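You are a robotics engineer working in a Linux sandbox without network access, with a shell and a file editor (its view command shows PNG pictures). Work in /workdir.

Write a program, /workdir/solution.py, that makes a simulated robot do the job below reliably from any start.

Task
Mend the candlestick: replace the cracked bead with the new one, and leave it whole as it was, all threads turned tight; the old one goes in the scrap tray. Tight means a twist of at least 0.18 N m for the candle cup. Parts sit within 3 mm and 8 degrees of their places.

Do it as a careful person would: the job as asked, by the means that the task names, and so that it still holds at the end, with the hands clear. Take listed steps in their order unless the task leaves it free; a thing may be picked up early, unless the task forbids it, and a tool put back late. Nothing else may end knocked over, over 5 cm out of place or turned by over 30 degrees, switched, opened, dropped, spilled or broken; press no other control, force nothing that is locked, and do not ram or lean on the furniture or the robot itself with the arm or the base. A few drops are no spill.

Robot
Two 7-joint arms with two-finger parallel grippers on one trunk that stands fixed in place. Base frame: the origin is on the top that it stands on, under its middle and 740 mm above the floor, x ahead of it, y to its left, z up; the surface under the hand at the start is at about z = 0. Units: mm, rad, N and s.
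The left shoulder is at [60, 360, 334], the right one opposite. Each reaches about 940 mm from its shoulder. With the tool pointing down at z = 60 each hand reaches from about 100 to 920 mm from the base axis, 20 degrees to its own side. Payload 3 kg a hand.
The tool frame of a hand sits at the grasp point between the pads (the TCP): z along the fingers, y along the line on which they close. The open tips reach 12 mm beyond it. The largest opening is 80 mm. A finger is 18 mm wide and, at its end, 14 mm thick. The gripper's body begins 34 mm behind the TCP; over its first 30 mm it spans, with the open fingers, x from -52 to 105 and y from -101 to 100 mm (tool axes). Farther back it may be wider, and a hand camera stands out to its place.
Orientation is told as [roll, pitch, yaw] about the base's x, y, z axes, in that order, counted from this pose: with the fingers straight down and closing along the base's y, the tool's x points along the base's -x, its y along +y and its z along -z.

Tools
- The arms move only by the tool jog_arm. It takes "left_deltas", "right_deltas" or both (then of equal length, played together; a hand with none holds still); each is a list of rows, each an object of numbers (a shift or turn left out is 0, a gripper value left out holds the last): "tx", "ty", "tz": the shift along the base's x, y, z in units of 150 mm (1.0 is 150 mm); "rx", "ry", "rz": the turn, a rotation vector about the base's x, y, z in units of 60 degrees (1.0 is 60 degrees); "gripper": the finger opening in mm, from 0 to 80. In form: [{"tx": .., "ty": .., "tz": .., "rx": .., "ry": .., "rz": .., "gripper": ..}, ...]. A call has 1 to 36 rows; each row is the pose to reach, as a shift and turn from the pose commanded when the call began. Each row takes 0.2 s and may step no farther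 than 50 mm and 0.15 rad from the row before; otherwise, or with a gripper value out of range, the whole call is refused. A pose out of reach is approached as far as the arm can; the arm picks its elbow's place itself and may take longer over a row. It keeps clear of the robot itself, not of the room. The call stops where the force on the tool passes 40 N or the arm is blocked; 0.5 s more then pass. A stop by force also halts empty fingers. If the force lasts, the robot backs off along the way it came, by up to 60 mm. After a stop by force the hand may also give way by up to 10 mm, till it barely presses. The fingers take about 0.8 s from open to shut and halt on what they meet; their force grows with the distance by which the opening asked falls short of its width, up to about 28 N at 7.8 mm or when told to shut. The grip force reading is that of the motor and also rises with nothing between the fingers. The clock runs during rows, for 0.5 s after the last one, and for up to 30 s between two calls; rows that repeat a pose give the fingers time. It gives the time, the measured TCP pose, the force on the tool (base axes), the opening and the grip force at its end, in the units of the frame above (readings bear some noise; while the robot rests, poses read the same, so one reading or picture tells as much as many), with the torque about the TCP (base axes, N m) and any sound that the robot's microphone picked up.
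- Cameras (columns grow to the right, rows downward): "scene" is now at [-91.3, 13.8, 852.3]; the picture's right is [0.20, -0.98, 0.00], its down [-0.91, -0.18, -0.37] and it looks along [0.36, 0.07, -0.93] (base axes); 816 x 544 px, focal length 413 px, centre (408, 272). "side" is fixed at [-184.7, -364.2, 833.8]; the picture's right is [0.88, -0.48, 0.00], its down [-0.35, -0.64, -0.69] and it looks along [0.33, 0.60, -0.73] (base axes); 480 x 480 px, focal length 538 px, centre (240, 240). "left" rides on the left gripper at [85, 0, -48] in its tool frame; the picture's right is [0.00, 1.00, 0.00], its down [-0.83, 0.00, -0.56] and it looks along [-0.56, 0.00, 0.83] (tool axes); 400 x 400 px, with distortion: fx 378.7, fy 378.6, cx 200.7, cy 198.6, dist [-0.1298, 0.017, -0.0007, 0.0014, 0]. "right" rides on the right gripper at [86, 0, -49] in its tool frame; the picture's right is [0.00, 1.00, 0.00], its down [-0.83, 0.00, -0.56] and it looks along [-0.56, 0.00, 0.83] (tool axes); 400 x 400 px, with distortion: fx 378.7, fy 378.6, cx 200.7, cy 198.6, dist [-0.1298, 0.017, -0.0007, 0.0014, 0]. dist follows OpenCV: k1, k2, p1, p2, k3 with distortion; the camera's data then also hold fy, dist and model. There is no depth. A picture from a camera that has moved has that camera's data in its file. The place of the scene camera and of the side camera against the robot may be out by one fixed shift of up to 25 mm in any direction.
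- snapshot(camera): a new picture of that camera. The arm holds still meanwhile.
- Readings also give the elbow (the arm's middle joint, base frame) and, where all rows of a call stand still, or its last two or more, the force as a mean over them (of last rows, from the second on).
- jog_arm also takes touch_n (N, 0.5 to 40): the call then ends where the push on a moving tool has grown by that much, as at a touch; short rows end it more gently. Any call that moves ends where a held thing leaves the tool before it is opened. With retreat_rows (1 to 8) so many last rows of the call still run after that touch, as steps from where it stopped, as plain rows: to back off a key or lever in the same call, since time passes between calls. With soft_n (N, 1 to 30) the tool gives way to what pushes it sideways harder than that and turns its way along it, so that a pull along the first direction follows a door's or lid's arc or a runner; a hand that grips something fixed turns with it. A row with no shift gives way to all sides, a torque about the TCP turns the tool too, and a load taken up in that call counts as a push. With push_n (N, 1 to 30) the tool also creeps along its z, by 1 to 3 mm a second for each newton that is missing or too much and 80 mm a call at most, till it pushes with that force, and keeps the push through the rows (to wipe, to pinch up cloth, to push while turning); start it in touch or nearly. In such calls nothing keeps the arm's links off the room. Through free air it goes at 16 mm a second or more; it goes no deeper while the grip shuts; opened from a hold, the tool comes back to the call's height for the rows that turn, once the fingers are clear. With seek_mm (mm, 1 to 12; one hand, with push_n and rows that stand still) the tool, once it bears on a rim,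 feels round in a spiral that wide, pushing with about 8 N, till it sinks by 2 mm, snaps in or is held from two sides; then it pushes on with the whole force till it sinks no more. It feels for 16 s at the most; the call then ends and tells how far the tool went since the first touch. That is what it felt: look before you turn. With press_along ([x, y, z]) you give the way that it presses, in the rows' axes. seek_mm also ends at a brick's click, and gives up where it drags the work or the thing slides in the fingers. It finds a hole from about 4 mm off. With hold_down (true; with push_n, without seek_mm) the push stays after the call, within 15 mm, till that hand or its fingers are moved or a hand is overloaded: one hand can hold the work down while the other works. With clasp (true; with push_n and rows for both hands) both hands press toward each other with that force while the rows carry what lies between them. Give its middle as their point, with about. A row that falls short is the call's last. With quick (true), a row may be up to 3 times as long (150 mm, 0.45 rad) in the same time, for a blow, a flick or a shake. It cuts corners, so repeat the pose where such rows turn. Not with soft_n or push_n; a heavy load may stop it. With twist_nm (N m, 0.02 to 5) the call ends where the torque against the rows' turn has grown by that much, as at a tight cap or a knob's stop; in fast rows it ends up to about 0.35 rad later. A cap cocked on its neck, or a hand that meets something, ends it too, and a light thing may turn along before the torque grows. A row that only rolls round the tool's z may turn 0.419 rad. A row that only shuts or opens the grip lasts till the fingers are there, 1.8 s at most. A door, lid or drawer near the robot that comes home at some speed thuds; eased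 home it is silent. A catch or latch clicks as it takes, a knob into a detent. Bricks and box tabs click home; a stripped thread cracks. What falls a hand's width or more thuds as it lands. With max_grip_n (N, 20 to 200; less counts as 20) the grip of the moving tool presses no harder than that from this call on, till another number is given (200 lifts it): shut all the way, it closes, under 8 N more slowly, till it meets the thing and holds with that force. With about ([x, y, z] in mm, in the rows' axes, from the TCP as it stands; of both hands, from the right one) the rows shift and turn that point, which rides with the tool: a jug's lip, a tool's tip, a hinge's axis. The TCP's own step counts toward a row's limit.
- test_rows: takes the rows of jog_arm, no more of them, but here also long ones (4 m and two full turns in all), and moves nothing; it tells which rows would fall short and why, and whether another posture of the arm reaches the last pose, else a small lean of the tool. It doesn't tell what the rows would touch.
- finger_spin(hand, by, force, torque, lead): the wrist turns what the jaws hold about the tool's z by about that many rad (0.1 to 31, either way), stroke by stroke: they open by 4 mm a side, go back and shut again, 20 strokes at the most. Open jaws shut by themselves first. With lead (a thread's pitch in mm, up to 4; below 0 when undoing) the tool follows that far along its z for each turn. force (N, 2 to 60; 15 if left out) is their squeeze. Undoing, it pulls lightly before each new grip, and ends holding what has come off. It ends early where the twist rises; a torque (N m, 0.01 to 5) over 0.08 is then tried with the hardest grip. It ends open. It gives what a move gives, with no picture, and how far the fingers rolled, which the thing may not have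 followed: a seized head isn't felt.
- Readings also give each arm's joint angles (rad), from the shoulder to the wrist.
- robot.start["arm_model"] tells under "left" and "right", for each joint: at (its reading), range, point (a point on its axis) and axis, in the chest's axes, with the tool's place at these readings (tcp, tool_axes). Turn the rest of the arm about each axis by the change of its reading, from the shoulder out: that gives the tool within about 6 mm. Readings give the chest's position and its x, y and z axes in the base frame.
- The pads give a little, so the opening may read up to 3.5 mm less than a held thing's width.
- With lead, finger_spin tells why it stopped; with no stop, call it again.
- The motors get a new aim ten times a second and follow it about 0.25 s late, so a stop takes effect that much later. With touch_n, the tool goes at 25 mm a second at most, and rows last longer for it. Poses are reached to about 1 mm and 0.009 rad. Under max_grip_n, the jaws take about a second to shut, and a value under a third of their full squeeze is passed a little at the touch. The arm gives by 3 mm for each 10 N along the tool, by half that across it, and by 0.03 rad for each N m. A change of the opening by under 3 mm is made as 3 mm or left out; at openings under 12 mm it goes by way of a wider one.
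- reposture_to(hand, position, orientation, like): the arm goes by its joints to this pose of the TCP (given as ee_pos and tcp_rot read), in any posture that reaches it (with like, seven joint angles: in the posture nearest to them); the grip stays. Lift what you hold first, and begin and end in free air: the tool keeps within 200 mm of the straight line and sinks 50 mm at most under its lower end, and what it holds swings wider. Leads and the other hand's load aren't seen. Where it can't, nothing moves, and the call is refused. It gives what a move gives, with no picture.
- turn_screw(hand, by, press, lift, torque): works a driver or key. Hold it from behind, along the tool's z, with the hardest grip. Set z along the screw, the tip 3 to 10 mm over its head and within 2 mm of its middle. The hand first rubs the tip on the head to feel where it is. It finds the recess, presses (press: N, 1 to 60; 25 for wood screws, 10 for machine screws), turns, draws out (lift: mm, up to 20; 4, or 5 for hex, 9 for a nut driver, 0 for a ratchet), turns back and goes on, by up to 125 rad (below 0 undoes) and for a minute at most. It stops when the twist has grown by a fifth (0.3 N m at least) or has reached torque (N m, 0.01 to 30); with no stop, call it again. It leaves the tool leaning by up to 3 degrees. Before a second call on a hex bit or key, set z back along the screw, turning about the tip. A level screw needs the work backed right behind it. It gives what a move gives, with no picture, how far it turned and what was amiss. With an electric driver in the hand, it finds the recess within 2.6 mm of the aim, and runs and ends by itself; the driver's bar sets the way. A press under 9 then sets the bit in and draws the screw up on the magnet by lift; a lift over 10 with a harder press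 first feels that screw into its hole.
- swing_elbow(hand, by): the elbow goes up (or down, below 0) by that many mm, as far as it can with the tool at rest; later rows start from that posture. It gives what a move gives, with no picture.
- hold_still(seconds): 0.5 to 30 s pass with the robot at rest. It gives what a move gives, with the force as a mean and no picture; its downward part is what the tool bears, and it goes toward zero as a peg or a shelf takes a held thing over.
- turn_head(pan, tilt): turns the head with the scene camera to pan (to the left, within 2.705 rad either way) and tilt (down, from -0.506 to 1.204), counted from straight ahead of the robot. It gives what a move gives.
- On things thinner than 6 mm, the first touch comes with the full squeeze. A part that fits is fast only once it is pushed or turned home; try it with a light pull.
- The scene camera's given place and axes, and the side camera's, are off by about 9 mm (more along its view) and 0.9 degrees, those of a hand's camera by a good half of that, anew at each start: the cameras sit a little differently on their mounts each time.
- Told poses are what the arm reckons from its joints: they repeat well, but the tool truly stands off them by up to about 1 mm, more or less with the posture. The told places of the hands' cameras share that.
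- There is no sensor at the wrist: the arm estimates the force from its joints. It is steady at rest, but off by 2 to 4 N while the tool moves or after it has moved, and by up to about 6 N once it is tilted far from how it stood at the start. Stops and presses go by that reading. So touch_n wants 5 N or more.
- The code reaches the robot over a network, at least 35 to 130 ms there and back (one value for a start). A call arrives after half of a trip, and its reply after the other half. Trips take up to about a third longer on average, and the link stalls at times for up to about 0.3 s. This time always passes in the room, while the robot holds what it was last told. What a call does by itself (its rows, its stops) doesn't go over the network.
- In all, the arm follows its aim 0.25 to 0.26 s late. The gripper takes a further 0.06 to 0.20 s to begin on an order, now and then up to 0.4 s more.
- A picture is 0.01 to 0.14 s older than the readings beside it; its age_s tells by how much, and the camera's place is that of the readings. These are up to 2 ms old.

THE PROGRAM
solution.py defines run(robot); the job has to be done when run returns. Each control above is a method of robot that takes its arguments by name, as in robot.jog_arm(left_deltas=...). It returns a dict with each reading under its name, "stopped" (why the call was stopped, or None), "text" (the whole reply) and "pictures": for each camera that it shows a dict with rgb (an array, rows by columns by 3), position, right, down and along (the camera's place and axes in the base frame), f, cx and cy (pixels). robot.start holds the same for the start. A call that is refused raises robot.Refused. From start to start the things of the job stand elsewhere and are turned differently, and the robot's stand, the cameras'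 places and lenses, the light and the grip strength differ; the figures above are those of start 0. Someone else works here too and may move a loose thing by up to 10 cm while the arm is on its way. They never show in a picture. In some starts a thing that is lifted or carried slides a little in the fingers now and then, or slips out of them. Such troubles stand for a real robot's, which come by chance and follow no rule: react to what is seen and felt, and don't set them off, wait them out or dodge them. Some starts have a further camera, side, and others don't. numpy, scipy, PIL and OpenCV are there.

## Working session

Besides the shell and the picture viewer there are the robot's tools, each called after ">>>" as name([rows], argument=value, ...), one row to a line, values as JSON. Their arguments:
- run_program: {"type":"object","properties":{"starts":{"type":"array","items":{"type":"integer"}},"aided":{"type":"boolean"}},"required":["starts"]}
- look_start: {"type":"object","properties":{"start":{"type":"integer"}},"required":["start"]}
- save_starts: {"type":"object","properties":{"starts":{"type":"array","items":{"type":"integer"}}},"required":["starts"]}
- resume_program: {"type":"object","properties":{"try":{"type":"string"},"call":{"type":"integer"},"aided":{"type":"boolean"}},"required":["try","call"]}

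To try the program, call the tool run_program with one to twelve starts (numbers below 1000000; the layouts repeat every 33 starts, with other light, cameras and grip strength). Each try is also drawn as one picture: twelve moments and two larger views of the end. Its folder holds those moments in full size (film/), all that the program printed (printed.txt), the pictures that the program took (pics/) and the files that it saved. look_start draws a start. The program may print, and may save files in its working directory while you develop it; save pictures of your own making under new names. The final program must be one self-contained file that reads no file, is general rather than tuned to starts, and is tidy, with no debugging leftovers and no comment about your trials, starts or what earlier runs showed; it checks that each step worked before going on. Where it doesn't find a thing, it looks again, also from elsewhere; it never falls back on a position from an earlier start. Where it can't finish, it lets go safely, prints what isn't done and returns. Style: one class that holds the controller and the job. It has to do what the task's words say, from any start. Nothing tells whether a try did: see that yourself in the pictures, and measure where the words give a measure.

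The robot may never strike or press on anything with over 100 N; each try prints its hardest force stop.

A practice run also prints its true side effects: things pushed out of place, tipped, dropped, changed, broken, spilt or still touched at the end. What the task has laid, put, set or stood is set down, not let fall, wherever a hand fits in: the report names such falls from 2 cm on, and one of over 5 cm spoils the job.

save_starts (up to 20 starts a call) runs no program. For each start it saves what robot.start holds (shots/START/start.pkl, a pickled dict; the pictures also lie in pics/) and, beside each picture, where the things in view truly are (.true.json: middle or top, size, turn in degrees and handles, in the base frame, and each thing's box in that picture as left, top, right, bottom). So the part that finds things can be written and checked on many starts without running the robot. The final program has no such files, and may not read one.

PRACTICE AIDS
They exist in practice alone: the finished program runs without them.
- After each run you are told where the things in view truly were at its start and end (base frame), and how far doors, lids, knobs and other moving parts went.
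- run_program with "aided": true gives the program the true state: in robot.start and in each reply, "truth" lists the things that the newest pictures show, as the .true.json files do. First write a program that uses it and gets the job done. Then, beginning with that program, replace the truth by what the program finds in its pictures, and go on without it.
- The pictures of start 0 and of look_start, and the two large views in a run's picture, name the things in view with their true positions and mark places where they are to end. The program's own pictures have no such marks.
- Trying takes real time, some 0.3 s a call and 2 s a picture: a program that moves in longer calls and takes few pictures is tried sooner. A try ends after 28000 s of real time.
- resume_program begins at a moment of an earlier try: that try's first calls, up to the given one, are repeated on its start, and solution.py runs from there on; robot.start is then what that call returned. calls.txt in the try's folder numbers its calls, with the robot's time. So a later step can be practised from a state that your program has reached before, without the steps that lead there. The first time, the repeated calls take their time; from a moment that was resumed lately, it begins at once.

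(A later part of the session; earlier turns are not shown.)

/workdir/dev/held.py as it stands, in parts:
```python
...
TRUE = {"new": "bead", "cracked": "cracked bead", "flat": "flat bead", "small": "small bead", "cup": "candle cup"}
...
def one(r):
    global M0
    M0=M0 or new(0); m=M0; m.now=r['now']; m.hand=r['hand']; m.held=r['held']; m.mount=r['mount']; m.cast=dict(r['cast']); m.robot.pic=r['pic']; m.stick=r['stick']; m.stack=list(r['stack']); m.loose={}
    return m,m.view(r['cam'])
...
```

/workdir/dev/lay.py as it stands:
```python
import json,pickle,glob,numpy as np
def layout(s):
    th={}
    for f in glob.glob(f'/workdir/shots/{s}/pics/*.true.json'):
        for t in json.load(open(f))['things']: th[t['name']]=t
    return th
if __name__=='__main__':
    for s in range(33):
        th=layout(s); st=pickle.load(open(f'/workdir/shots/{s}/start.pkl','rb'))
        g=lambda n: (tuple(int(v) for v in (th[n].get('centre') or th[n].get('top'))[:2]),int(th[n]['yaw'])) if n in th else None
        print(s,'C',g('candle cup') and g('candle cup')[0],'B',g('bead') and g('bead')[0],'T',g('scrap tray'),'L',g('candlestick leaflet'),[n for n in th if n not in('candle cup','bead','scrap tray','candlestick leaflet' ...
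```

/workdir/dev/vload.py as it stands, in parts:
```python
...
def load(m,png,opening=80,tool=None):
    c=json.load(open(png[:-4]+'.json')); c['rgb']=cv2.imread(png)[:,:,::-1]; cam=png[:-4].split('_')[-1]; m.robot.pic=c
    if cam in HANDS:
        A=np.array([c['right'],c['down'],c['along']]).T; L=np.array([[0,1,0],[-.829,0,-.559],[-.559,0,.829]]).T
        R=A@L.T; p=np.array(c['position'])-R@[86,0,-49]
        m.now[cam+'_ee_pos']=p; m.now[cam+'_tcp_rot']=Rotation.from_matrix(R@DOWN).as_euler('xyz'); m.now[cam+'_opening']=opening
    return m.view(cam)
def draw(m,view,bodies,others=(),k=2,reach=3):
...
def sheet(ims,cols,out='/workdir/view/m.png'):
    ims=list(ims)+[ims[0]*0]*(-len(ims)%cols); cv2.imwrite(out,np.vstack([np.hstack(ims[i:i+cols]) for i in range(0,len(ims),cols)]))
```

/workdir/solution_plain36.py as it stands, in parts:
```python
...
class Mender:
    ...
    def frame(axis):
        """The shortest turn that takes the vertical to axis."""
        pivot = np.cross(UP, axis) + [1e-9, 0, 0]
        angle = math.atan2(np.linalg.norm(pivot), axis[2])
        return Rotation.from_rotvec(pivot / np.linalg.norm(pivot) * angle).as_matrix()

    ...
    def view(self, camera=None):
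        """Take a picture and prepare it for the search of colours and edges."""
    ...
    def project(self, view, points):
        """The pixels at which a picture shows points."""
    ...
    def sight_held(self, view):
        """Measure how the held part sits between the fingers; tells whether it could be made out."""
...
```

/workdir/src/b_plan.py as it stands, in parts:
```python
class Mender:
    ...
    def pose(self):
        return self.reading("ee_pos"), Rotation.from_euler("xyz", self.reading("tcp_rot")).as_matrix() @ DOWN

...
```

```bash
cd /workdir; cat dev/held.py; echo -------; cat dev/t41.py; echo -------; cat dev/ed.py; echo ------; cat dev/log.py; echo -----; cat dev/sh.sh; ls runs | tail -20; ls /tmp/held.pkl
```

```text
from vload import *
TRUE = {"new": "bead", "cracked": "cracked bead", "flat": "flat bead", "small": "small bead", "cup": "candle cup"}
def collect():
    out=[]
    for d in sorted(glob.glob('/workdir/runs/0[23]*/data.pkl')):
        run=d.split('/')[-2]
        if int(run[:3])<26: continue
        try: recs=pickle.load(open(d,'rb'))
        except Exception: continue
        log=open(d[:-8]+'log.txt').read().split('\n') if os.path.exists(d[:-8]+'log.txt') else []
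        for i,l in enumerate(log):
            if l.startswith('   held') and '(old)' not in l and 'true [' in l:
                k=[int(x.split('picture')[1].split()[0]) for x in log[max(0,i-8):i] if '] picture' in x]
                if k and recs[k[-1]-1]['held']:
                    r=recs[k[-1]-1]; r['run']=run; r['k']=k[-1]; out.append(r)
    pickle.dump(out,open('/tmp/held.pkl','wb')); print(len(out))
M0=None
def one(r):
    global M0
    M0=M0 or new(0); m=M0; m.now=r['now']; m.hand=r['hand']; m.held=r['held']; m.mount=r['mount']; m.cast=dict(r['cast']); m.robot.pic=r['pic']; m.stick=r['stick']; m.stack=list(r['stack']); m.loose={}
    return m,m.view(r['cam'])
def job(i):
    r=R[i]; m,v=one(r); name=m.held[0]; p,T=m.pose(); prior=p+T@m.held[1]; ok=m.sight_held(v)
    t=r['truth'][TRUE[name]]; tc=np.array(t['centre'],float)
    est=p+T@m.held[1]; u=T[:,0]*[1,1,0]; u/=np.linalg.norm(u); B=np.array([u,np.cross(UP,u),UP])
    return name,ok,B@(est-tc),B@(prior-tc),math.degrees(math.acos(min(1,(T@m.held[2])[2])))-(t.get('tilt') or 0)
def evaluate(show=12):
    from multiprocessing import Pool
    global R
    R=pickle.load(open('/tmp/held.pkl','rb'))
    res=Pool(2).map(job,range(len(R)),8)
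    for name in TRUE:
        E=np.array([e for n,ok,e,p,t in res if n==name]); Pr=np.array([p for n,ok,e,p,t in res if n==name]); ok=np.array([ok for n,ok,e,p,t in res if n==name])
        lat=np.hypot(E[:,0],E[:,1]); tl=np.array([t for n,ok,e,p,t in res if n==name])
        print(f'{name:8s} n={len(E)} fail={(~ok).sum()} med={np.median(E,0).round(2)} mad={(1.48*np.median(abs(E-np.median(E,0)),0)).round(2)} lat>1.5:{(lat>1.5).sum()} >2:{(lat>2).sum()} |z|>2.5:{(abs(E[:,2])>2.5).sum()} tilt>4:{(abs(tl)>4).sum()} | prior med={np.median(Pr,0).round(2)} lat>1.5:{(np.hypot(Pr[:,0],Pr[:,1])>1.5).sum()} z>2.5:{(abs(Pr[:,2])>2.5).sum()}')
    order=sorted(range(len(R)),key=lambda i:-np.linalg.norm(res[i][2]*[1,1,.4]))
    for i in order[:show]: print(i,R[i]['run'],R[i]['k'],res[i][0],res[i][1],res[i][2].round(1),res[i][3].round(1),round(res[i][4]))
    return res
if __name__=='__main__':
    if sys.argv[1:]==['collect']: collect()
    t0=time.time(); evaluate(20); print(time.time()-t0)
-------
from vload import *
P='/workdir/runs/036_start129/pics/'
m=new(0); m.hand='right'; m.stick=np.array([195.,108,0])
views=[load(m,P+f'{k:03d}_right.png') for k in (16,18,22,26)]
for _ in range(3):
    b,s=m.fit_stick(views,m.stack,(24,14,8,4,2.5),mount=True); m.stick=b[0][1]
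print(m.mount['right'].round(4),m.stick,s.round(2))
m.stack=['large']; m.loose={'new':(np.array([11.,-120,18]),UP)}
v=load(m,P+'215_right.png'); c,a=m.sight_loose(v,'new'); p,R=m.pose(); print(c,a,p,Rotation.from_matrix(R@DOWN).as_euler('xyz'))
g=m.grasp('new',c,R); m.held='new',(c-g)@R*[1,0,1],a@R; print(m.held); m.loose={}
v=load(m,P+'229_right.png',38); p,R=m.pose(); print(m.sight_held(v),m.held,p,p+R@m.held[1],R@m.held[2], 'eye',m.eye(v)[0]); m.sight_stick(v); print(m.stick)
ims=[draw(m,v,m.bodies())]
m.held=None; m.stack=['large','new']; v=load(m,P+'239_right.png',54); print(m.fit_stick([v],m.stack,(14,7,4,2.5))[1]); ims.append(draw(m,v,m.bodies())); sheet(ims,2)
-------
def sub(path, old, new):
    path={'A':'a1_head','S':'a2_shapes','B':'b_plan','C':'c_see','D':'d_look','E':'e_job'}[path]
    path=f'/workdir/src/{path}.py'
    s=open(path).read()
    assert s.count(old)==1, (path, s.count(old), old)
    open(path,'w').write(s.replace(old,new))
def between(path, a, b, new):
    path={'A':'a1_head','S':'a2_shapes','B':'b_plan','C':'c_see','D':'d_look','E':'e_job'}[path]
    path=f'/workdir/src/{path}.py'
    s=open(path).read(); i=s.index(a); j=s.index(b,i) if b else len(s)
    open(path,'w').write(s[:i]+new+s[j:])
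------


import pickle, time, traceback
VERBOSE = False
TRUE = {"new": "bead", "cracked": "cracked bead", "flat": "flat bead", "small": "small bead", "cup": "candle cup", "large": "large bead", "stick": "candlestick foot", "tray": "scrap tray"}
class Spy:
    def __init__(s, robot):
        s.r = robot; s.start = robot.start; s.Refused = robot.Refused; s.truth = {}; s.n = 0; s.pics = 0; s.recs = []; s.ms = []; s.errs = []; s.m = None; s.clock = 0; s.note(robot.start)
    def note(s, rep):
        s.clock = rep.get("clock", s.clock)
        for t in rep.get("truth", ()): s.truth[t["name"]] = t
        s.fresh = {t["name"] for t in rep.get("truth", ())}
    def __getattr__(s, name):
        def call(**k):
            s.n += 1
            try: rep = getattr(s.r, name)(**k)
            except s.Refused as e:
                print(f"      [{s.n}] {name} REFUSED {e}"); raise
            s.note(rep); h = s.m.hand; s.ms.append(rep.get(h + '_moment', [0, 0, 0])[2])
            if name == "snapshot":
                s.pics += 1; m = s.m
                p = dict(rep["pictures"][k["camera"]])
                s.recs.append(dict(n=s.n, cam=k["camera"], pic=p, now={a: b for a, b in m.now.items() if a not in ("pictures", "arm_model")}, truth=dict(s.truth), hand=h, held=m.held, stack=list(m.stack), stick=m.stick, loose=dict(m.loose), tray=m.tray, mount={a: b.copy() for a, b in m.mount.items()}, cast=dict(m.cast)))
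                print(f"      [{s.n}] picture {s.pics} {k['camera']}")
            elif VERBOSE or rep.get("stopped") or "sound" in rep.get("text", "") or "push_n" in k or "touch_n" in k or name == "hold_still":
                extra = {a: b for a, b in k.items() if not a.endswith("deltas") and a not in ("like", "position", "orientation")}
                snd = [l for l in rep.get("text", "").split("\n") if "sound" in l]
                print(f"      [{s.n}] {name} {extra} p{rep[h + '_ee_pos']} yaw {rep[h + '_tcp_rot'][2]:.2f} F{rep[h + '_contact_force']} M{rep[h + '_moment']} op {rep[h + '_opening']} {rep[h + '_joint angles'] if VERBOSE or 'push_n' in k or rep.get('stopped') else ''} {str(rep.get('stopped'))[:110]} {snd or ''}" + (" foot " + s.show("stick") + " cup " + s.show("cup") if "push_n" in k else ""))
            return rep
        return call
    def show(s, name):
        t = s.truth.get(TRUE[name])
        return "?" if not t else f"{[int(v) for v in t.get('centre') or t.get('top')]} y{t['yaw']:.0f} t{t.get('tilt')}" + ("" if TRUE[name] in s.fresh else " (old)")
def brief(v):
    if isinstance(v, (tuple, list)): return "(" + ", ".join(brief(x) for x in v) + ")"
    if isinstance(v, np.ndarray): return str(np.round(v, 2).tolist()) if v.size < 12 else "array"
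    if isinstance(v, dict): return "view"
    return f"{v:.2f}" if isinstance(v, float) else str(v)
def wrap(name, top):
    f = getattr(Mender, name)
    def g(m, *a, **k):
        s = m.robot
        if top: print(f"[{s.n}] t={s.clock:.0f} cpu={time.process_time():.0f} {name} {brief(a)} {m.hand}")
        if name == "hop": was = m.joints()
        r = f(m, *a, **k)
        if name == "slide" and not r: s.errs.append(m.pose()[0] - a[0])
        if name == "hop" and (not r or abs(m.chain(m.joints())[0] - m.chain(a[0])[0]).max() > 12): print(f"      hop {r} from {brief(was)} to {brief(a[0])} got {brief(m.joints()) if r else ''} room {m.rooms(a[0], m.obstacles())[2:].min():.0f} {m.arm_room(a[0], m.obstacles()):.0f}")
        if name == "fit": print(f"      fit {np.round(r[0], 2).tolist()} support {np.round(r[1], 2).tolist()}") if len(r[0]) > 5 else None
        elif name == "locate": print(f"      locate {a[1]} {brief(r)} true {s.show(a[1]) if a[1] in TRUE else ''}")
        elif name == "sight_stick": print(f"   stick {brief(m.stick)} top {brief(r)} true {s.show('stick')} {s.show(m.stack[-1])}")
        elif name == "sight_loose": print(f"   loose {a[1]} {brief(r)} true {s.show(a[1])}")
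        elif name == "sight_held":
            p, R = m.pose(); print(f"   held {r} {brief(m.held)} world {brief(p + R @ m.held[1])} tilt {math.degrees(math.acos(min(1, (R @ m.held[2])[2]))):.1f} true {s.show(m.held[0])}")
        elif name == "seize": print(f"   seized {brief(m.held)} op {m.reading('opening')} grip {m.reading('grip_force')} true {s.show(a[0])} foot {s.show('stick')}")
        elif name == "enter": print(f"   entered row {r} q {brief(m.joints())} p {brief(m.pose()[0])} t={s.clock:.0f}")
        elif name == "calibrate": print("   mount", np.round(m.mount[m.hand], 4).tolist(), "stick", brief(m.stick), "true", s.show("stick"), "tray", brief(m.tray), s.show("tray"), "new", brief(m.loose.get("new")), s.show("new"))
        elif name == "reach" and not r: print(f"   reach {r} {brief(m.pose()[0] - a[0])}")
        elif name == "tighten": print(f"   wound {m.wound:.2f} twists {brief(m.twists)} M {s.ms[-3:]} rel {(s.truth['candle cup']['yaw'] - s.truth['candlestick foot']['yaw']) % 360 if s.truth else ''}")
        elif name == "handicap": print("   handicap", a[0], brief(r))
        elif name == "route" and len(r) != 1: print("      route", len(r))
        return r
    setattr(Mender, name, g)
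for _n in ("survey", "search", "calibrate", "scrap", "thread", "park", "unscrew", "take_bead", "pick", "tighten", "lifts_stick", "stand_by"): wrap(_n, True)
for _n in ("fit", "locate", "sight_stick", "sight_loose", "sight_held", "seize", "enter", "handicap", "route", "reach", "hop", "slide"): wrap(_n, False)
def run(robot):
    import contextlib, collections
    with open("log.txt", "w") as f, contextlib.redirect_stdout(f): run_logged(robot)
    lines = open("log.txt").read().split("\n")
    for k, n in collections.Counter(l for l in lines if l.startswith(("Trouble", "Not done", "The candle", "Traceback"))).items(): print(n, k[:90])
def run_logged(robot):
    spy = Spy(robot); m = spy.m = Mender(spy)
    try:
        if "prepare" in globals(): prepare(m)
        m.run()
    except Exception: traceback.print_exc(file=__import__("sys").stdout)
    finally:
        print("slide errors", np.percentile(abs(np.array(spy.errs + [np.zeros(3)])), [68, 95], axis=0).round(2).tolist())
        print("END t", spy.clock, "calls", spy.n, "pics", spy.pics, {k: spy.show(k) for k in TRUE}); pickle.dump(spy.recs, open("data.pkl", "wb"))
-----
#!/bin/bash
sed 's/stopped in row \([0-9]*\) ([a-z]* hand): the torque grew by the amount asked; the commanded pose is now the measured one/TW\1/; s/stopped in row \([0-9]*\) ([a-z]* hand): the force on the tool changed by as much as was asked[^[]*/TOUCH\1/; s/jog_arm //; s/^ *//; s/, /,/g' runs/$1/log.txt | grep -v "^route 2" | cut -c1-${2:-220}
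036_start122
036_start123
036_start124
036_start125
036_start126
036_start127
036_start128
036_start129
036_start130
036_start131
036_start132
036_start133
037_start123
037_start129
037_start133
038_start123
039_start129
040_start129
041_start129
042_start129
/tmp/held.pkl
```

```bash
cd /workdir; cat dev/mock.py; echo ----; cat dev/vload.py; echo ----; cat dev/rec.py; echo ----; cat dev/pics.py
```

```text
from vload import *
from lay import layout
import io,contextlib
class Bot:
    class Refused(Exception): pass
    def __init__(s,n):
        s.start=pickle.load(open(f'/workdir/shots/{n}/start.pkl','rb')); s.st={k:v for k,v in s.start.items() if k not in('pictures','truth')}; s.calls=0; s.worst=(99,''); s.path=0
    def setq(s,h,q):
        m=s.m; pl,tu=m.chain(q,h); s.st=dict(s.st); s.st[h+'_joint angles']=list(q); s.st[h+'_ee_pos']=list(pl[6]); s.st[h+'_tcp_rot']=list(Rotation.from_matrix(tu[6]@DOWN).as_euler('xyz'))
    def reposture_to(s,hand,position,like,orientation):
        s.calls+=1; s.path+=np.linalg.norm((np.array(like)-s.st[hand+'_joint angles'])*EFFORT); s.setq(hand,np.array(like)); s.m.flip+=abs(like[4])>1.9; return s.st
    def turn_head(s,**k): return s.st
    def jog_arm(s,**k):
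        s.calls+=1; m=s.m; h=m.hand; p,R=m.pose(); q=m.joints(); s.st=dict(s.st,stopped=None)
        for r in k[h+'_deltas']:
            if 'gripper' in r:
                s.st[h+'_opening']=r['gripper'] if r['gripper'] else PARTS[m.gripping]['width']-1.; s.st[h+'_grip_force']=30
                s.st[h+'_moment']=[0,0,0 if r['gripper'] else .3]; continue
            P=p+150*np.array([r['tx'],r['ty'],r['tz']]); T=Rotation.from_rotvec(np.array([r['rx'],r['ry'],r['rz']])*np.pi/3).as_matrix()@R
            q2=m.follow(m.follow(q,P,T),P,T)
            if m.slack(q2)<-0.005: print('   LIMIT',q2.round(2)); break
            q=q2; s.setq(h,q)
        return s.st
class M(Mender):
    flip=0
    def truth(m,t):
        tr=t['scrap tray']; m.T=dict(stick=np.array([*t['candle cup']['centre'][:2],0.]),tray=(*(tr.get('top') or tr['centre'])[:2],math.radians(tr['yaw'])),new=np.array(t['bead']['centre']))
        l=t.get('candlestick leaflet'); m.T['leaflet']=l and (*l['centre'][:2],math.radians(l['yaw']))
    def view(m,camera=None): return dict(axes=np.eye(3))
    def notice(m,view,name,centre=0,radius=0):
        if name=='new': m.loose[name]=m.T[name],UP
        elif name in m.T: setattr(m,name,m.T[name])
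        return True
    def seize(m,name,*a): m.gripping=name; return super().seize(name,*a)
    def fit_stick(m,views,stack,*a,**k): return m.stack_bodies(m.T['stick'],stack), np.ones(7)*(m.stick[2]<5)
    def sight_loose(m,view,name): return m.loose[name]
    def sight_held(m,view): return True
    def bare(m,view,spots,radius): return np.ones(len(spots),bool)
def play(n,edit=None,quiet=True):
    b=Bot(n); m=b.m=M(b); m.truth(layout(n)); t0=time.time()
    for h in HANDS: b.setq(h,np.array(b.st[h+'_joint angles']))
    m.now=b.st
    if edit: edit(m)
    log=[]
    for name in ('calibrate','unscrew','take_bead','pick','park','scrap','thread','tighten','take_over'):
        def g(*a,f=getattr(m,name),name=name):
            log.append(name[:4]+''.join('.'+str(x)[:2] for x in a))
            try: return f(*a)
            except Exception as e: log[-1]+='!'+m.hand[0]+('' if isinstance(e,LookupError) else str(e)[-14:]); raise
        setattr(m,name,g)
    f=io.StringIO()
    with contextlib.redirect_stdout(f): m.run()
    out=f.getvalue(); L=[]
    for l in log:
        if L and L[-1][0]==l: L[-1][1]+=1
        else: L.append([l,1])
    s=' '.join(l+(f'*{c}' if c>1 else '') for l,c in L)
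    print(n,'OK' if m.tight else 'FAIL',m.T['stick'][:2].round(),m.T['new'][:2].round(),m.hand[0],'calls',b.calls,f'path {b.path:.0f} flips {m.flip} limit {out.count("LIMIT")} tr {out.count("Trouble")} {time.time()-t0:.0f}s',s[:420] if out.count('Trouble') or not quiet else '',flush=True)
    return m
if __name__=='__main__':
    from multiprocessing import Pool
    def job(n): play(n)
    Pool(2).map(job,[int(a) for a in sys.argv[1:]] or range(33),1)
----
import sys,pickle,time,json,glob; sys.path.insert(0,'/workdir/dev')
import os
SRC=''.join(open(f).read() for f in sorted(glob.glob('/workdir/src/*.py')))
exec(SRC)
class Pic:
    class Refused(Exception): pass
    def __init__(s,n=0): s.start=pickle.load(open(f'/workdir/shots/{n}/start.pkl','rb'))
    def snapshot(s,camera): return {'pictures':{camera:s.pic}}
def new(n=0):
    m=Mender(Pic(n)); m.now=dict(m.now)
    if not hasattr(m,'cast'): m.cast={}; m.mount={c:np.zeros(6) for c in('left','right','scene','side')}
    return m
def load(m,png,opening=80,tool=None):
    c=json.load(open(png[:-4]+'.json')); c['rgb']=cv2.imread(png)[:,:,::-1]; cam=png[:-4].split('_')[-1]; m.robot.pic=c
    if cam in HANDS:
        A=np.array([c['right'],c['down'],c['along']]).T; L=np.array([[0,1,0],[-.829,0,-.559],[-.559,0,.829]]).T
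        R=A@L.T; p=np.array(c['position'])-R@[86,0,-49]
        m.now[cam+'_ee_pos']=p; m.now[cam+'_tcp_rot']=Rotation.from_matrix(R@DOWN).as_euler('xyz'); m.now[cam+'_opening']=opening
    return m.view(cam)
def draw(m,view,bodies,others=(),k=2,reach=3):
    im=cv2.resize(np.ascontiguousarray((255*(view['rgb'][:,:,::-1]/255)**.8).astype(np.uint8)),None,fx=k,fy=k,interpolation=cv2.INTER_CUBIC)
    for i,pts,n,col in m.outlines(view,bodies,others)[0]:
        uv=m.project(view,bodies[i][1]+pts@bodies[i][2].T); off,ok=m.edges(view,uv,n,col,reach)
        for p,nn,o,g in zip(uv,n,off,ok):
            q=((p+.5)*k-.5); e=((p+nn*o*5+.5)*k-.5)
            if g: cv2.line(im,tuple(np.round(q).astype(int)),tuple(np.round(e).astype(int)),(255,255,0),1)
            cv2.circle(im,tuple(np.round(q).astype(int)),1,(0,255,0) if g and abs(o)<1.2 else (0,0,255),-1)
    return im
def sheet(ims,cols,out='/workdir/view/m.png'):
    ims=list(ims)+[ims[0]*0]*(-len(ims)%cols); cv2.imwrite(out,np.vstack([np.hstack(ims[i:i+cols]) for i in range(0,len(ims),cols)]))
----
from vload import *
def restore(run,k):
    recs=pickle.load(open(f'/workdir/runs/{run}/data.pkl','rb')) if isinstance(run,str) else run
    r=recs[k-1]; m=new(0); m.now=r['now']; m.hand=r['hand']; m.held=r['held']; m.stack=list(r['stack']); m.stick=r['stick']; m.loose=dict(r['loose']); m.tray=r['tray']; m.mount={a:b.copy() for a,b in r['mount'].items()}; m.cast=dict(r['cast'])
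    m.robot.pic=r['pic']; m.truth=r['truth']; return m,m.view(r['cam'])
if __name__=='__main__':
    recs=pickle.load(open(f'/workdir/runs/{sys.argv[1]}/data.pkl','rb')); ims=[]
    for k in sys.argv[2:]:
        m,v=restore(recs,int(k))
        if m.held: print(k,m.sight_held(v),m.held)
        try: m.sight_stick(v) if np.linalg.norm(m.pose()[0][:2]-m.stick[:2])<60 else None
        except RuntimeError as e: print(e)
        im=draw(m,v,m.bodies(),k=1.6); cv2.putText(im,k,(5,20),0,.7,(0,255,255),2); ims.append(cv2.resize(im,(640,640)))
    sheet(ims,3)
----
import sys,cv2,numpy as np,glob
run=sys.argv[1]; ims=[]
for k in sys.argv[2:]:
    f=glob.glob(f'/workdir/runs/{run}/pics/{int(k):03d}_*.png')[0]; im=cv2.imread(f)
    if im.shape[1]>500: im=im[100:500,208:608]
    im=cv2.resize(im,(400,400)); cv2.putText(im,k,(5,20),0,.7,(0,255,255),2); ims.append(im)
ims+=[ims[0]*0]*(-len(ims)%4); cv2.imwrite('/workdir/view/m.png',np.vstack([np.hstack(ims[i:i+4]) for i in range(0,len(ims),4)]))
```

```bash
cd /workdir/dev; cat > t42.py <<'E'
from held import *
R=pickle.load(open('/tmp/held.pkl','rb'))
ims=[]
for i in map(int,sys.argv[1:]):
    r=R[i]; m,v=one(r); name=m.held[0]; p,T=m.pose(); prior=m.held; m.sight_held(v)
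    t=r['truth'][TRUE[name]]
    print(i,name,'prior',(p+T@prior[1]-t['centre']).round(1),'fit',(p+T@m.held[1]-t['centre']).round(1),m.held[2].round(2),t.get('tilt'))
    im=draw(m,v,[(name,p+T@m.held[1],m.frame(T@m.held[2]))],k=1.5)
    for b in v['blinds']:
        h=cv2.convexHull((m.project(v,b)*1.5).astype(np.int32)); cv2.polylines(im,[h],True,(255,0,255),1)
    cv2.putText(im,str(i),(5,20),0,.7,(0,255,255),2); ims.append(im)
sheet(ims,3)
E
OMP_NUM_THREADS=1 python3 t42.py 475 336 545 132 331 392
```

```text
475 small prior [0.3 0.5 0.1] fit [ 1.9 -0.4 -9.4] [ 0.64 -0.   -0.77] 10
336 small prior [-0.1 -0.   0.9] fit [ 1.  -0.4 -8.7] [ 0.64 -0.   -0.76] 9
545 cracked prior [ 0.8 -0.4 -0. ] fit [ 1.4 -0.8 -6.8] [ 0.64 -0.   -0.76] 0
132 small prior [ 0.1 -0.4  0.7] fit [ 0.5 -1.9 -4.7] [ 0.64  0.   -0.76] 1
331 small prior [-0.7 -1.   1.3] fit [-1.4  0.5 -4.7] [ 0.64 -0.   -0.77] 11
392 small prior [-0.1  0.1 -0.2] fit [-0.5  1.1 -5.1] [ 0.64  0.   -0.76] 0
```

View /workdir/view/m.png

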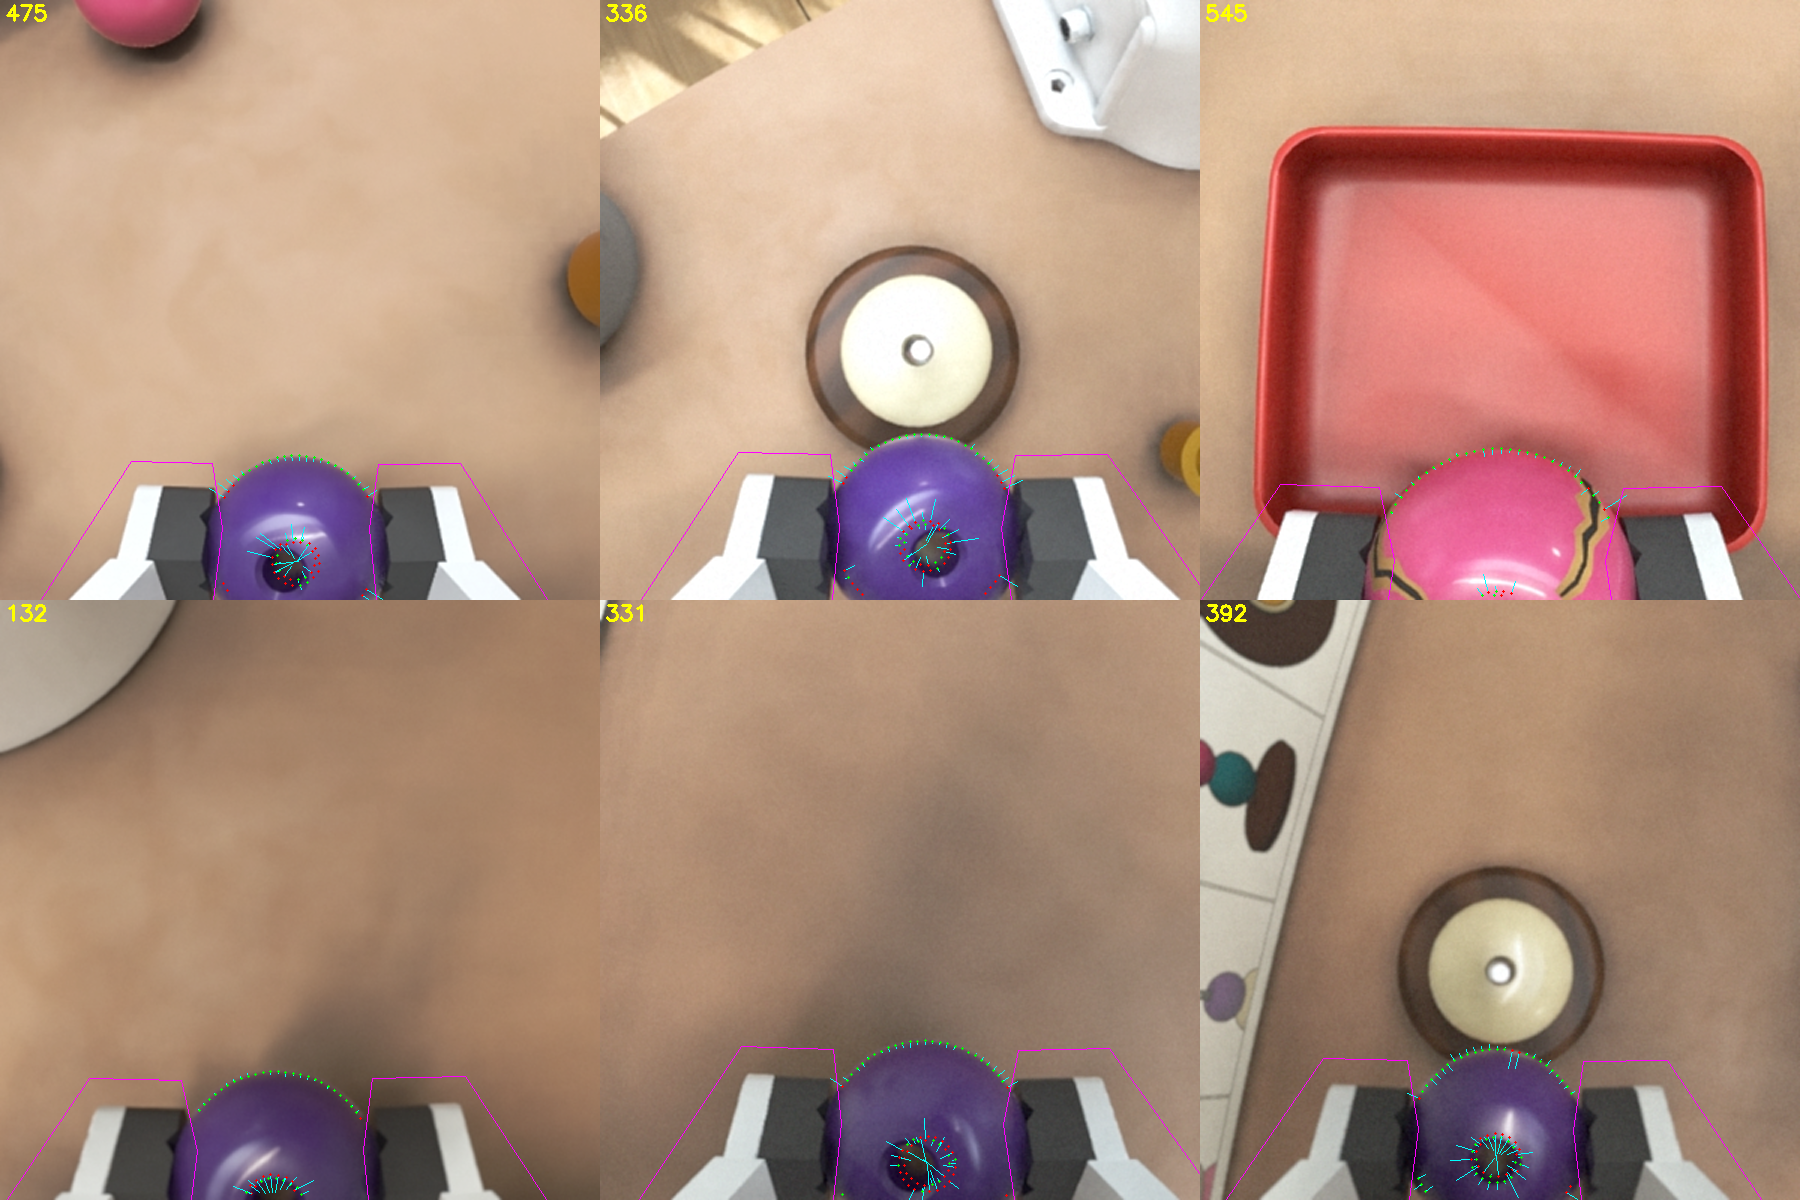

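```bash
cd /workdir/dev; cat > t43.py <<'E'
from held import *
import held
R=pickle.load(open('/tmp/held.pkl','rb'))
VAR=sys.argv[1]
def attempts(i):
    r=R[i]; m,view=one(r)
    (name, centre, axis), (place, turn) = m.held, m.pose()
    if 'n' in VAR and name!='cup': view['blinds']=[]
    if 'N' in VAR: view['blinds']=[]
    if 'd' in VAR:
        for n in PARTS:
            if n!='cup': RINGS[n]=[(radius, end * (PARTS[n]["height"] / 2 - depth), pol, 0.4) for end in (1, -1) for radius, depth,pol in ((3.55, 0.7,'dark'), (4.35, 0,None))]
    def attempt(sag, tilt):
        def posed(values):
            return centre + values[:3] - sag * UP @ turn, Rotation.from_rotvec([*values[3:], 0]).apply(axis)
        def build(values):
            middle, along = posed(values)
            return [(name, place + turn @ middle, m.frame(turn @ along))]
        values, support, merit = m.fit([view], build, np.array([0.8, 1, 0.8, tilt / 10, tilt]), (12, 6, 3, 2.5))
        return merit, support[0], *posed(values)
    t=r['truth'][TRUE[name]]
    return dict(name=name,place=place,turn=turn,centre=centre,axis=axis,true=np.array(t['centre'],float),tilt=t.get('tilt') or 0,
        fits={(sag,tilt):attempt(sag,tilt) for tilt in (1e-4,0.15) for sag in (-3,0,3,6,10)})
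from multiprocessing import Pool
t0=time.time()
pickle.dump(Pool(2).map(attempts,range(len(R)),8),open(f'/tmp/att_{VAR}.pkl','wb')); print(time.time()-t0)
E
OMP_NUM_THREADS=1 python3 t43.py N
```

```text
359.54892015457153
```

```bash
cd /workdir/dev; OMP_NUM_THREADS=1 python3 t43.py b
```

```text
328.84146451950073
```

```bash
cd /workdir/dev; cat > t44.py <<'E'
import pickle,sys,math,numpy as np
UP=np.array([0,0,1.])
def choose(a,m1=3,m2=8,k=0.):
    f=a['fits']; best=f[0,1e-4]
    for tilt,margin in ((1e-4,m1),(0.15,m2)):
        def pen(x): return x[0]-k*np.linalg.norm(x[2]-a['centre'])
        other=max((f[s,tilt] for s in (-3,0,3,6,10)),key=pen)
        if pen(other)>pen(best)+margin and (tilt<.1 or other[3]@a['axis']<math.cos(.07)): best=other
    return best
def ev(A,rule,label):
    out=label.ljust(16); tot=np.zeros(5,int)
    for name in ('new','cracked','flat','small','cup'):
        E=[];T=[];ok=[]
        for a in A:
            if a['name']!=name: continue
            b=rule(a); E.append(a['place']+a['turn']@b[2]-a['true']); T.append(math.degrees(math.acos(min(1,(a['turn']@b[3])[2])))-a['tilt']); ok.append(b[1]>.5)
        E=np.array(E); lat=np.hypot(E[:,0],E[:,1]); T=np.array(T)
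        c=np.array([(lat>1.5).sum(),(lat>2.2).sum(),(abs(E[:,2])>2.5).sum(),(abs(T)>4).sum(),len(ok)-sum(ok)]); tot+=c
        out+=f' {name} '+'/'.join(map(str,c))
    print(out,' total',tot)
if __name__=='__main__':
  for v in sys.argv[1:]:
    A=pickle.load(open(f'/tmp/att_{v}.pkl','rb')); print(v)
    ev(A,lambda a:(0,1,a['centre'],a['axis']),'prior')
    ev(A,lambda a:a['fits'][0,1e-4],'base')
    for m1,m2,k in ((3,8,0),(6,8,0),(10,12,0),(3,8,1),(3,8,2),(0,8,2),(0,5,2),(0,5,1),(3,12,1)):
        ev(A,lambda a:choose(a,m1,m2,k),f'{m1},{m2},{k}')
E
python3 t44.py b N
```

```text
b
prior            new 5/2/4/6/0 cracked 3/1/3/2/0 flat 8/1/1/6/0 small 4/0/9/16/0 cup 17/8/17/12/0  total [37 12 34 42  0]
base             new 5/1/3/6/2 cracked 3/1/2/2/1 flat 9/0/1/6/0 small 9/1/6/16/3 cup 26/10/5/12/12  total [52 13 17 42 18]
3,8,0            new 7/0/6/6/2 cracked 2/0/4/2/0 flat 9/0/1/5/0 small 9/1/15/14/0 cup 28/9/5/12/3  total [55 10 31 39  5]
6,8,0            new 5/1/3/6/1 cracked 2/0/3/3/0 flat 9/0/1/5/0 small 9/1/12/14/0 cup 27/9/5/10/3  total [52 11 24 38  4]
10,12,0          new 5/1/3/6/2 cracked 1/0/1/2/0 flat 9/0/1/5/0 small 9/1/8/14/3 cup 28/9/6/12/4  total [52 11 19 39  9]
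3,8,1            new 5/1/4/6/1 cracked 1/0/2/2/0 flat 9/0/1/5/0 small 9/1/11/14/1 cup 28/10/6/9/2  total [52 12 24 36  4]
3,8,2            new 5/2/5/6/0 cracked 2/0/2/2/1 flat 9/0/1/5/0 small 9/1/8/14/2 cup 28/9/6/9/3  total [53 12 22 36  6]
0,8,2            new 8/2/5/6/0 cracked 2/0/3/2/1 flat 8/0/1/5/0 small 10/1/12/14/2 cup 30/10/6/9/2  total [58 13 27 36  5]
0,5,2            new 8/2/4/7/0 cracked 2/1/4/3/1 flat 8/0/1/5/0 small 10/1/13/15/1 cup 30/10/7/9/3  total [58 14 29 39  5]
0,5,1            new 8/2/6/7/0 cracked 2/0/3/3/0 flat 8/0/2/5/0 small 11/1/16/15/0 cup 35/12/6/9/1  total [64 15 33 39  1]
3,12,1           new 5/1/4/6/2 cracked 1/0/2/2/0 flat 9/0/1/5/0 small 9/1/10/14/3 cup 28/9/6/11/2  total [52 11 23 38  7]
N
prior            new 5/2/4/6/0 cracked 3/1/3/2/0 flat 8/1/1/6/0 small 4/0/9/16/0 cup 17/8/17/12/0  total [37 12 34 42  0]
base             new 5/0/1/6/0 cracked 2/1/2/2/2 flat 8/0/0/6/1 small 7/1/3/16/0 cup 25/8/5/12/13  total [47 10 11 42 16]
3,8,0            new 5/0/1/6/0 cracked 1/0/0/2/0 flat 8/0/1/5/0 small 8/1/10/15/0 cup 28/11/5/8/4  total [50 12 17 36  4]
6,8,0            new 5/0/1/6/0 cracked 1/0/0/2/0 flat 8/0/0/5/0 small 6/1/5/14/0 cup 28/8/3/8/5  total [48  9  9 35  5]
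10,12,0          new 5/0/1/6/0 cracked 1/0/0/2/0 flat 8/0/0/5/1 small 7/1/4/15/0 cup 25/8/3/9/9  total [46  9  8 37 10]
3,8,1            new 5/0/1/6/0 cracked 1/0/0/2/0 flat 8/0/1/5/0 small 7/1/6/14/0 cup 26/9/4/8/5  total [47 10 12 35  5]
3,8,2            new 5/0/1/6/0 cracked 1/0/1/2/1 flat 8/0/0/5/0 small 6/1/5/14/0 cup 26/8/3/8/5  total [46  9 10 35  6]
0,8,2            new 5/0/2/6/0 cracked 1/0/1/2/0 flat 7/0/0/5/0 small 6/1/5/13/0 cup 28/10/5/8/4  total [47 11 13 34  4]
0,5,2            new 5/0/2/7/0 cracked 1/0/1/2/0 flat 7/0/0/3/0 small 6/1/6/15/0 cup 27/10/5/7/4  total [46 11 14 34  4]
0,5,1            new 5/0/2/7/0 cracked 1/0/1/2/0 flat 7/0/1/4/0 small 6/1/11/15/0 cup 31/12/5/7/4  total [50 13 20 35  4]
3,12,1           new 5/0/1/6/0 cracked 1/0/0/2/0 flat 8/0/1/5/0 small 7/1/6/15/0 cup 25/9/5/9/7  total [46 10 13 37  7]
```

```bash
cd /workdir/dev; OMP_NUM_THREADS=1 python3 t43.py Nd; python3 t44.py Nd; python3 - <<'E'
import pickle,numpy as np,math
from t44 import *
A=pickle.load(open('/tmp/att_Nd.pkl','rb')); R=pickle.load(open('/tmp/held.pkl','rb'))
for i,a in enumerate(A):
    if a['tilt']>4 and a['name']!='cup':
        b=choose(a,6,8); f=a['fits']; t=max((f[s,.15] for s in (-3,0,3,6,10)),key=lambda x:x[0])
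        tl=lambda ax: round(math.degrees(math.acos(min(1,(a['turn']@ax)[2]))))
        print(i,R[i]['run'],R[i]['k'],a['name'],'true',a['tilt'],'prior',tl(a['axis']),'chosen',tl(b[3]),'best tilted',tl(t[3]),'gain',round(t[0]-f[0,1e-4][0],1), 'z',round(a['place'][2]))
E
```

```text
306.0762391090393
Nd
prior            new 5/2/4/6/0 cracked 3/1/3/2/0 flat 8/1/1/6/0 small 4/0/9/16/0 cup 17/8/17/12/0  total [37 12 34 42  0]
base             new 5/0/0/6/0 cracked 2/1/2/2/2 flat 8/0/0/6/2 small 7/1/3/16/1 cup 25/8/5/12/13  total [47 10 10 42 18]
3,8,0            new 5/0/2/6/0 cracked 1/0/0/2/0 flat 8/0/1/5/0 small 9/1/14/16/0 cup 28/11/5/8/4  total [51 12 22 37  4]
6,8,0            new 5/0/2/6/0 cracked 1/0/0/2/0 flat 8/0/1/5/0 small 8/1/9/15/0 cup 28/8/3/8/5  total [50  9 15 36  5]
10,12,0          new 5/0/1/6/0 cracked 1/0/0/2/0 flat 8/0/0/5/2 small 7/1/5/17/1 cup 25/8/3/9/9  total [46  9  9 39 12]
3,8,1            new 5/0/1/6/0 cracked 1/0/0/2/0 flat 8/0/1/5/0 small 9/1/9/15/0 cup 26/9/4/8/5  total [49 10 15 36  5]
3,8,2            new 5/0/1/6/0 cracked 1/0/1/2/1 flat 8/0/0/5/0 small 7/1/5/13/1 cup 26/8/3/8/5  total [47  9 10 34  7]
0,8,2            new 5/0/1/6/0 cracked 1/0/1/2/0 flat 7/0/0/5/0 small 9/1/8/13/1 cup 28/10/5/8/4  total [50 11 15 34  5]
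0,5,2            new 5/0/1/7/0 cracked 1/0/1/2/0 flat 7/0/0/3/0 small 9/1/10/16/0 cup 27/10/5/7/4  total [49 11 17 35  4]
0,5,1            new 5/0/1/7/0 cracked 1/0/1/2/0 flat 7/0/1/4/0 small 8/1/14/15/0 cup 31/12/5/7/4  total [52 13 22 35  4]
3,12,1           new 5/0/0/6/0 cracked 1/0/0/2/0 flat 8/0/1/5/0 small 9/1/7/15/1 cup 25/9/5/9/7  total [48 10 13 37  8]
36 026_start18 71 new true 25 prior 0 chosen 8 best tilted 8 gain 13.4 z 190
37 026_start18 72 new true 24 prior 0 chosen 0 best tilted 1 gain 0.2 z 189
38 026_start18 73 new true 24 prior 0 chosen 5 best tilted 5 gain 10.8 z 62
46 026_start19 25 cracked true 57 prior 57 chosen 57 best tilted 58 gain 1.6 z 83
63 026_start2 24 cracked true 14 prior 14 chosen 14 best tilted 15 gain -2.0 z 79
85 026_start22 34 small true 6 prior 0 chosen 0 best tilted 2 gain 4.4 z 188
86 026_start22 35 small true 8 prior 0 chosen 0 best tilted 2 gain 5.8 z 185
199 027_start19 25 cracked true 57 prior 57 chosen 57 best tilted 57 gain -1.0 z 84
224 027_start19 54 flat true 14 prior 0 chosen 14 best tilted 14 gain 25.6 z 189
251 027_start2 24 cracked true 14 prior 14 chosen 14 best tilted 15 gain -0.4 z 78
321 027_start22 48 flat true 10 prior 0 chosen 0 best tilted 1 gain 9.4 z 189
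331 028_start13 18 small true 11 prior 0 chosen 0 best tilted 2 gain 1.8 z 63
336 028_start13 35 small true 9 prior 0 chosen 0 best tilted 4 gain -2.4 z 190
373 028_start23 24 cracked true 14 prior 14 chosen 14 best tilted 15 gain 32.0 z 78
381 028_start24 24 cracked true 15 prior 15 chosen 15 best tilted 14 gain 4.0 z 78
419 029_start34 18 small true 5 prior 0 chosen 7 best tilted 7 gain 10.2 z 63
422 029_start35 26 cracked true 14 prior 14 chosen 14 best tilted 15 gain -1.6 z 78
445 029_start37 24 cracked true 12 prior 0 chosen 0 best tilted 7 gain 20.4 z 68
446 029_start37 31 new true 180 prior 0 chosen 0 best tilted 1 gain 0.6 z 76
447 029_start37 34 new true 180 prior 0 chosen 0 best tilted 0 gain 0.0 z 77
448 029_start37 37 new true 180 prior 0 chosen 0 best tilted 1 gain -4.0 z 191
449 029_start37 40 flat true 180 prior 0 chosen 0 best tilted 1 gain 1.0 z 189
455 029_start39 32 cracked true 136 prior 0 chosen 0 best tilted 1 gain 0.0 z 79
468 029_start44 18 small true 9 prior 0 chosen 0 best tilted 2 gain 1.0 z 63
475 031_start107 30 small true 10 prior 0 chosen 0 best tilted 3 gain 6.8 z 63
586 034_start118 21 flat true 7 prior 0 chosen 0 best tilted 7 gain 7.4 z 62
587 034_start118 25 cracked true 9 prior 9 chosen 9 best tilted 8 gain 2.0 z 74
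590 034_start118 34 small true 7 prior 0 chosen 5 best tilted 5 gain 9.2 z 188
618 034_start25 21 flat true 12 prior 0 chosen 0 best tilted 9 gain 10.4 z 63
636 035_start35 29 cracked true 20 prior 20 chosen 20 best tilted 21 gain 0.0 z 82
639 035_start35 40 small true 15 prior 15 chosen 15 best tilted 13 gain 9.2 z 56
691 035_start52 41 cracked true 9 prior 9 chosen 9 best tilted 9 gain 1.0 z 75
703 035_start55 39 small true 47 prior 0 chosen 12 best tilted 12 gain 9.8 z 188
704 035_start55 40 small true 47 prior 0 chosen 0 best tilted 17 gain 3.8 z 189
705 035_start55 41 small true 46 prior 0 chosen 16 best tilted 16 gain 14.0 z 186
706 035_start55 42 small true 44 prior 0 chosen 18 best tilted 18 gain 9.2 z 186
707 035_start55 43 small true 44 prior 0 chosen 17 best tilted 17 gain 15.0 z 185
708 035_start55 44 small true 46 prior 0 chosen 0 best tilted 4 gain 11.6 z 62
709 035_start55 49 small true 9 prior 0 chosen 10 best tilted 10 gain 25.0 z 185
725 037_start123 18 small true 7 prior 9 chosen 9 best tilted 10 gain 1.4 z 68
727 037_start123 25 cracked true 9 prior 9 chosen 9 best tilted 6 gain 0.6 z 75
730 037_start123 37 small true 9 prior 36 chosen 36 best tilted 36 gain 2.6 z 64
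737 037_start129 25 cracked true 8 prior 9 chosen 9 best tilted 8 gain 1.0 z 74
744 037_start133 21 flat true 9 prior 0 chosen 0 best tilted 2 gain 4.8 z 62
```

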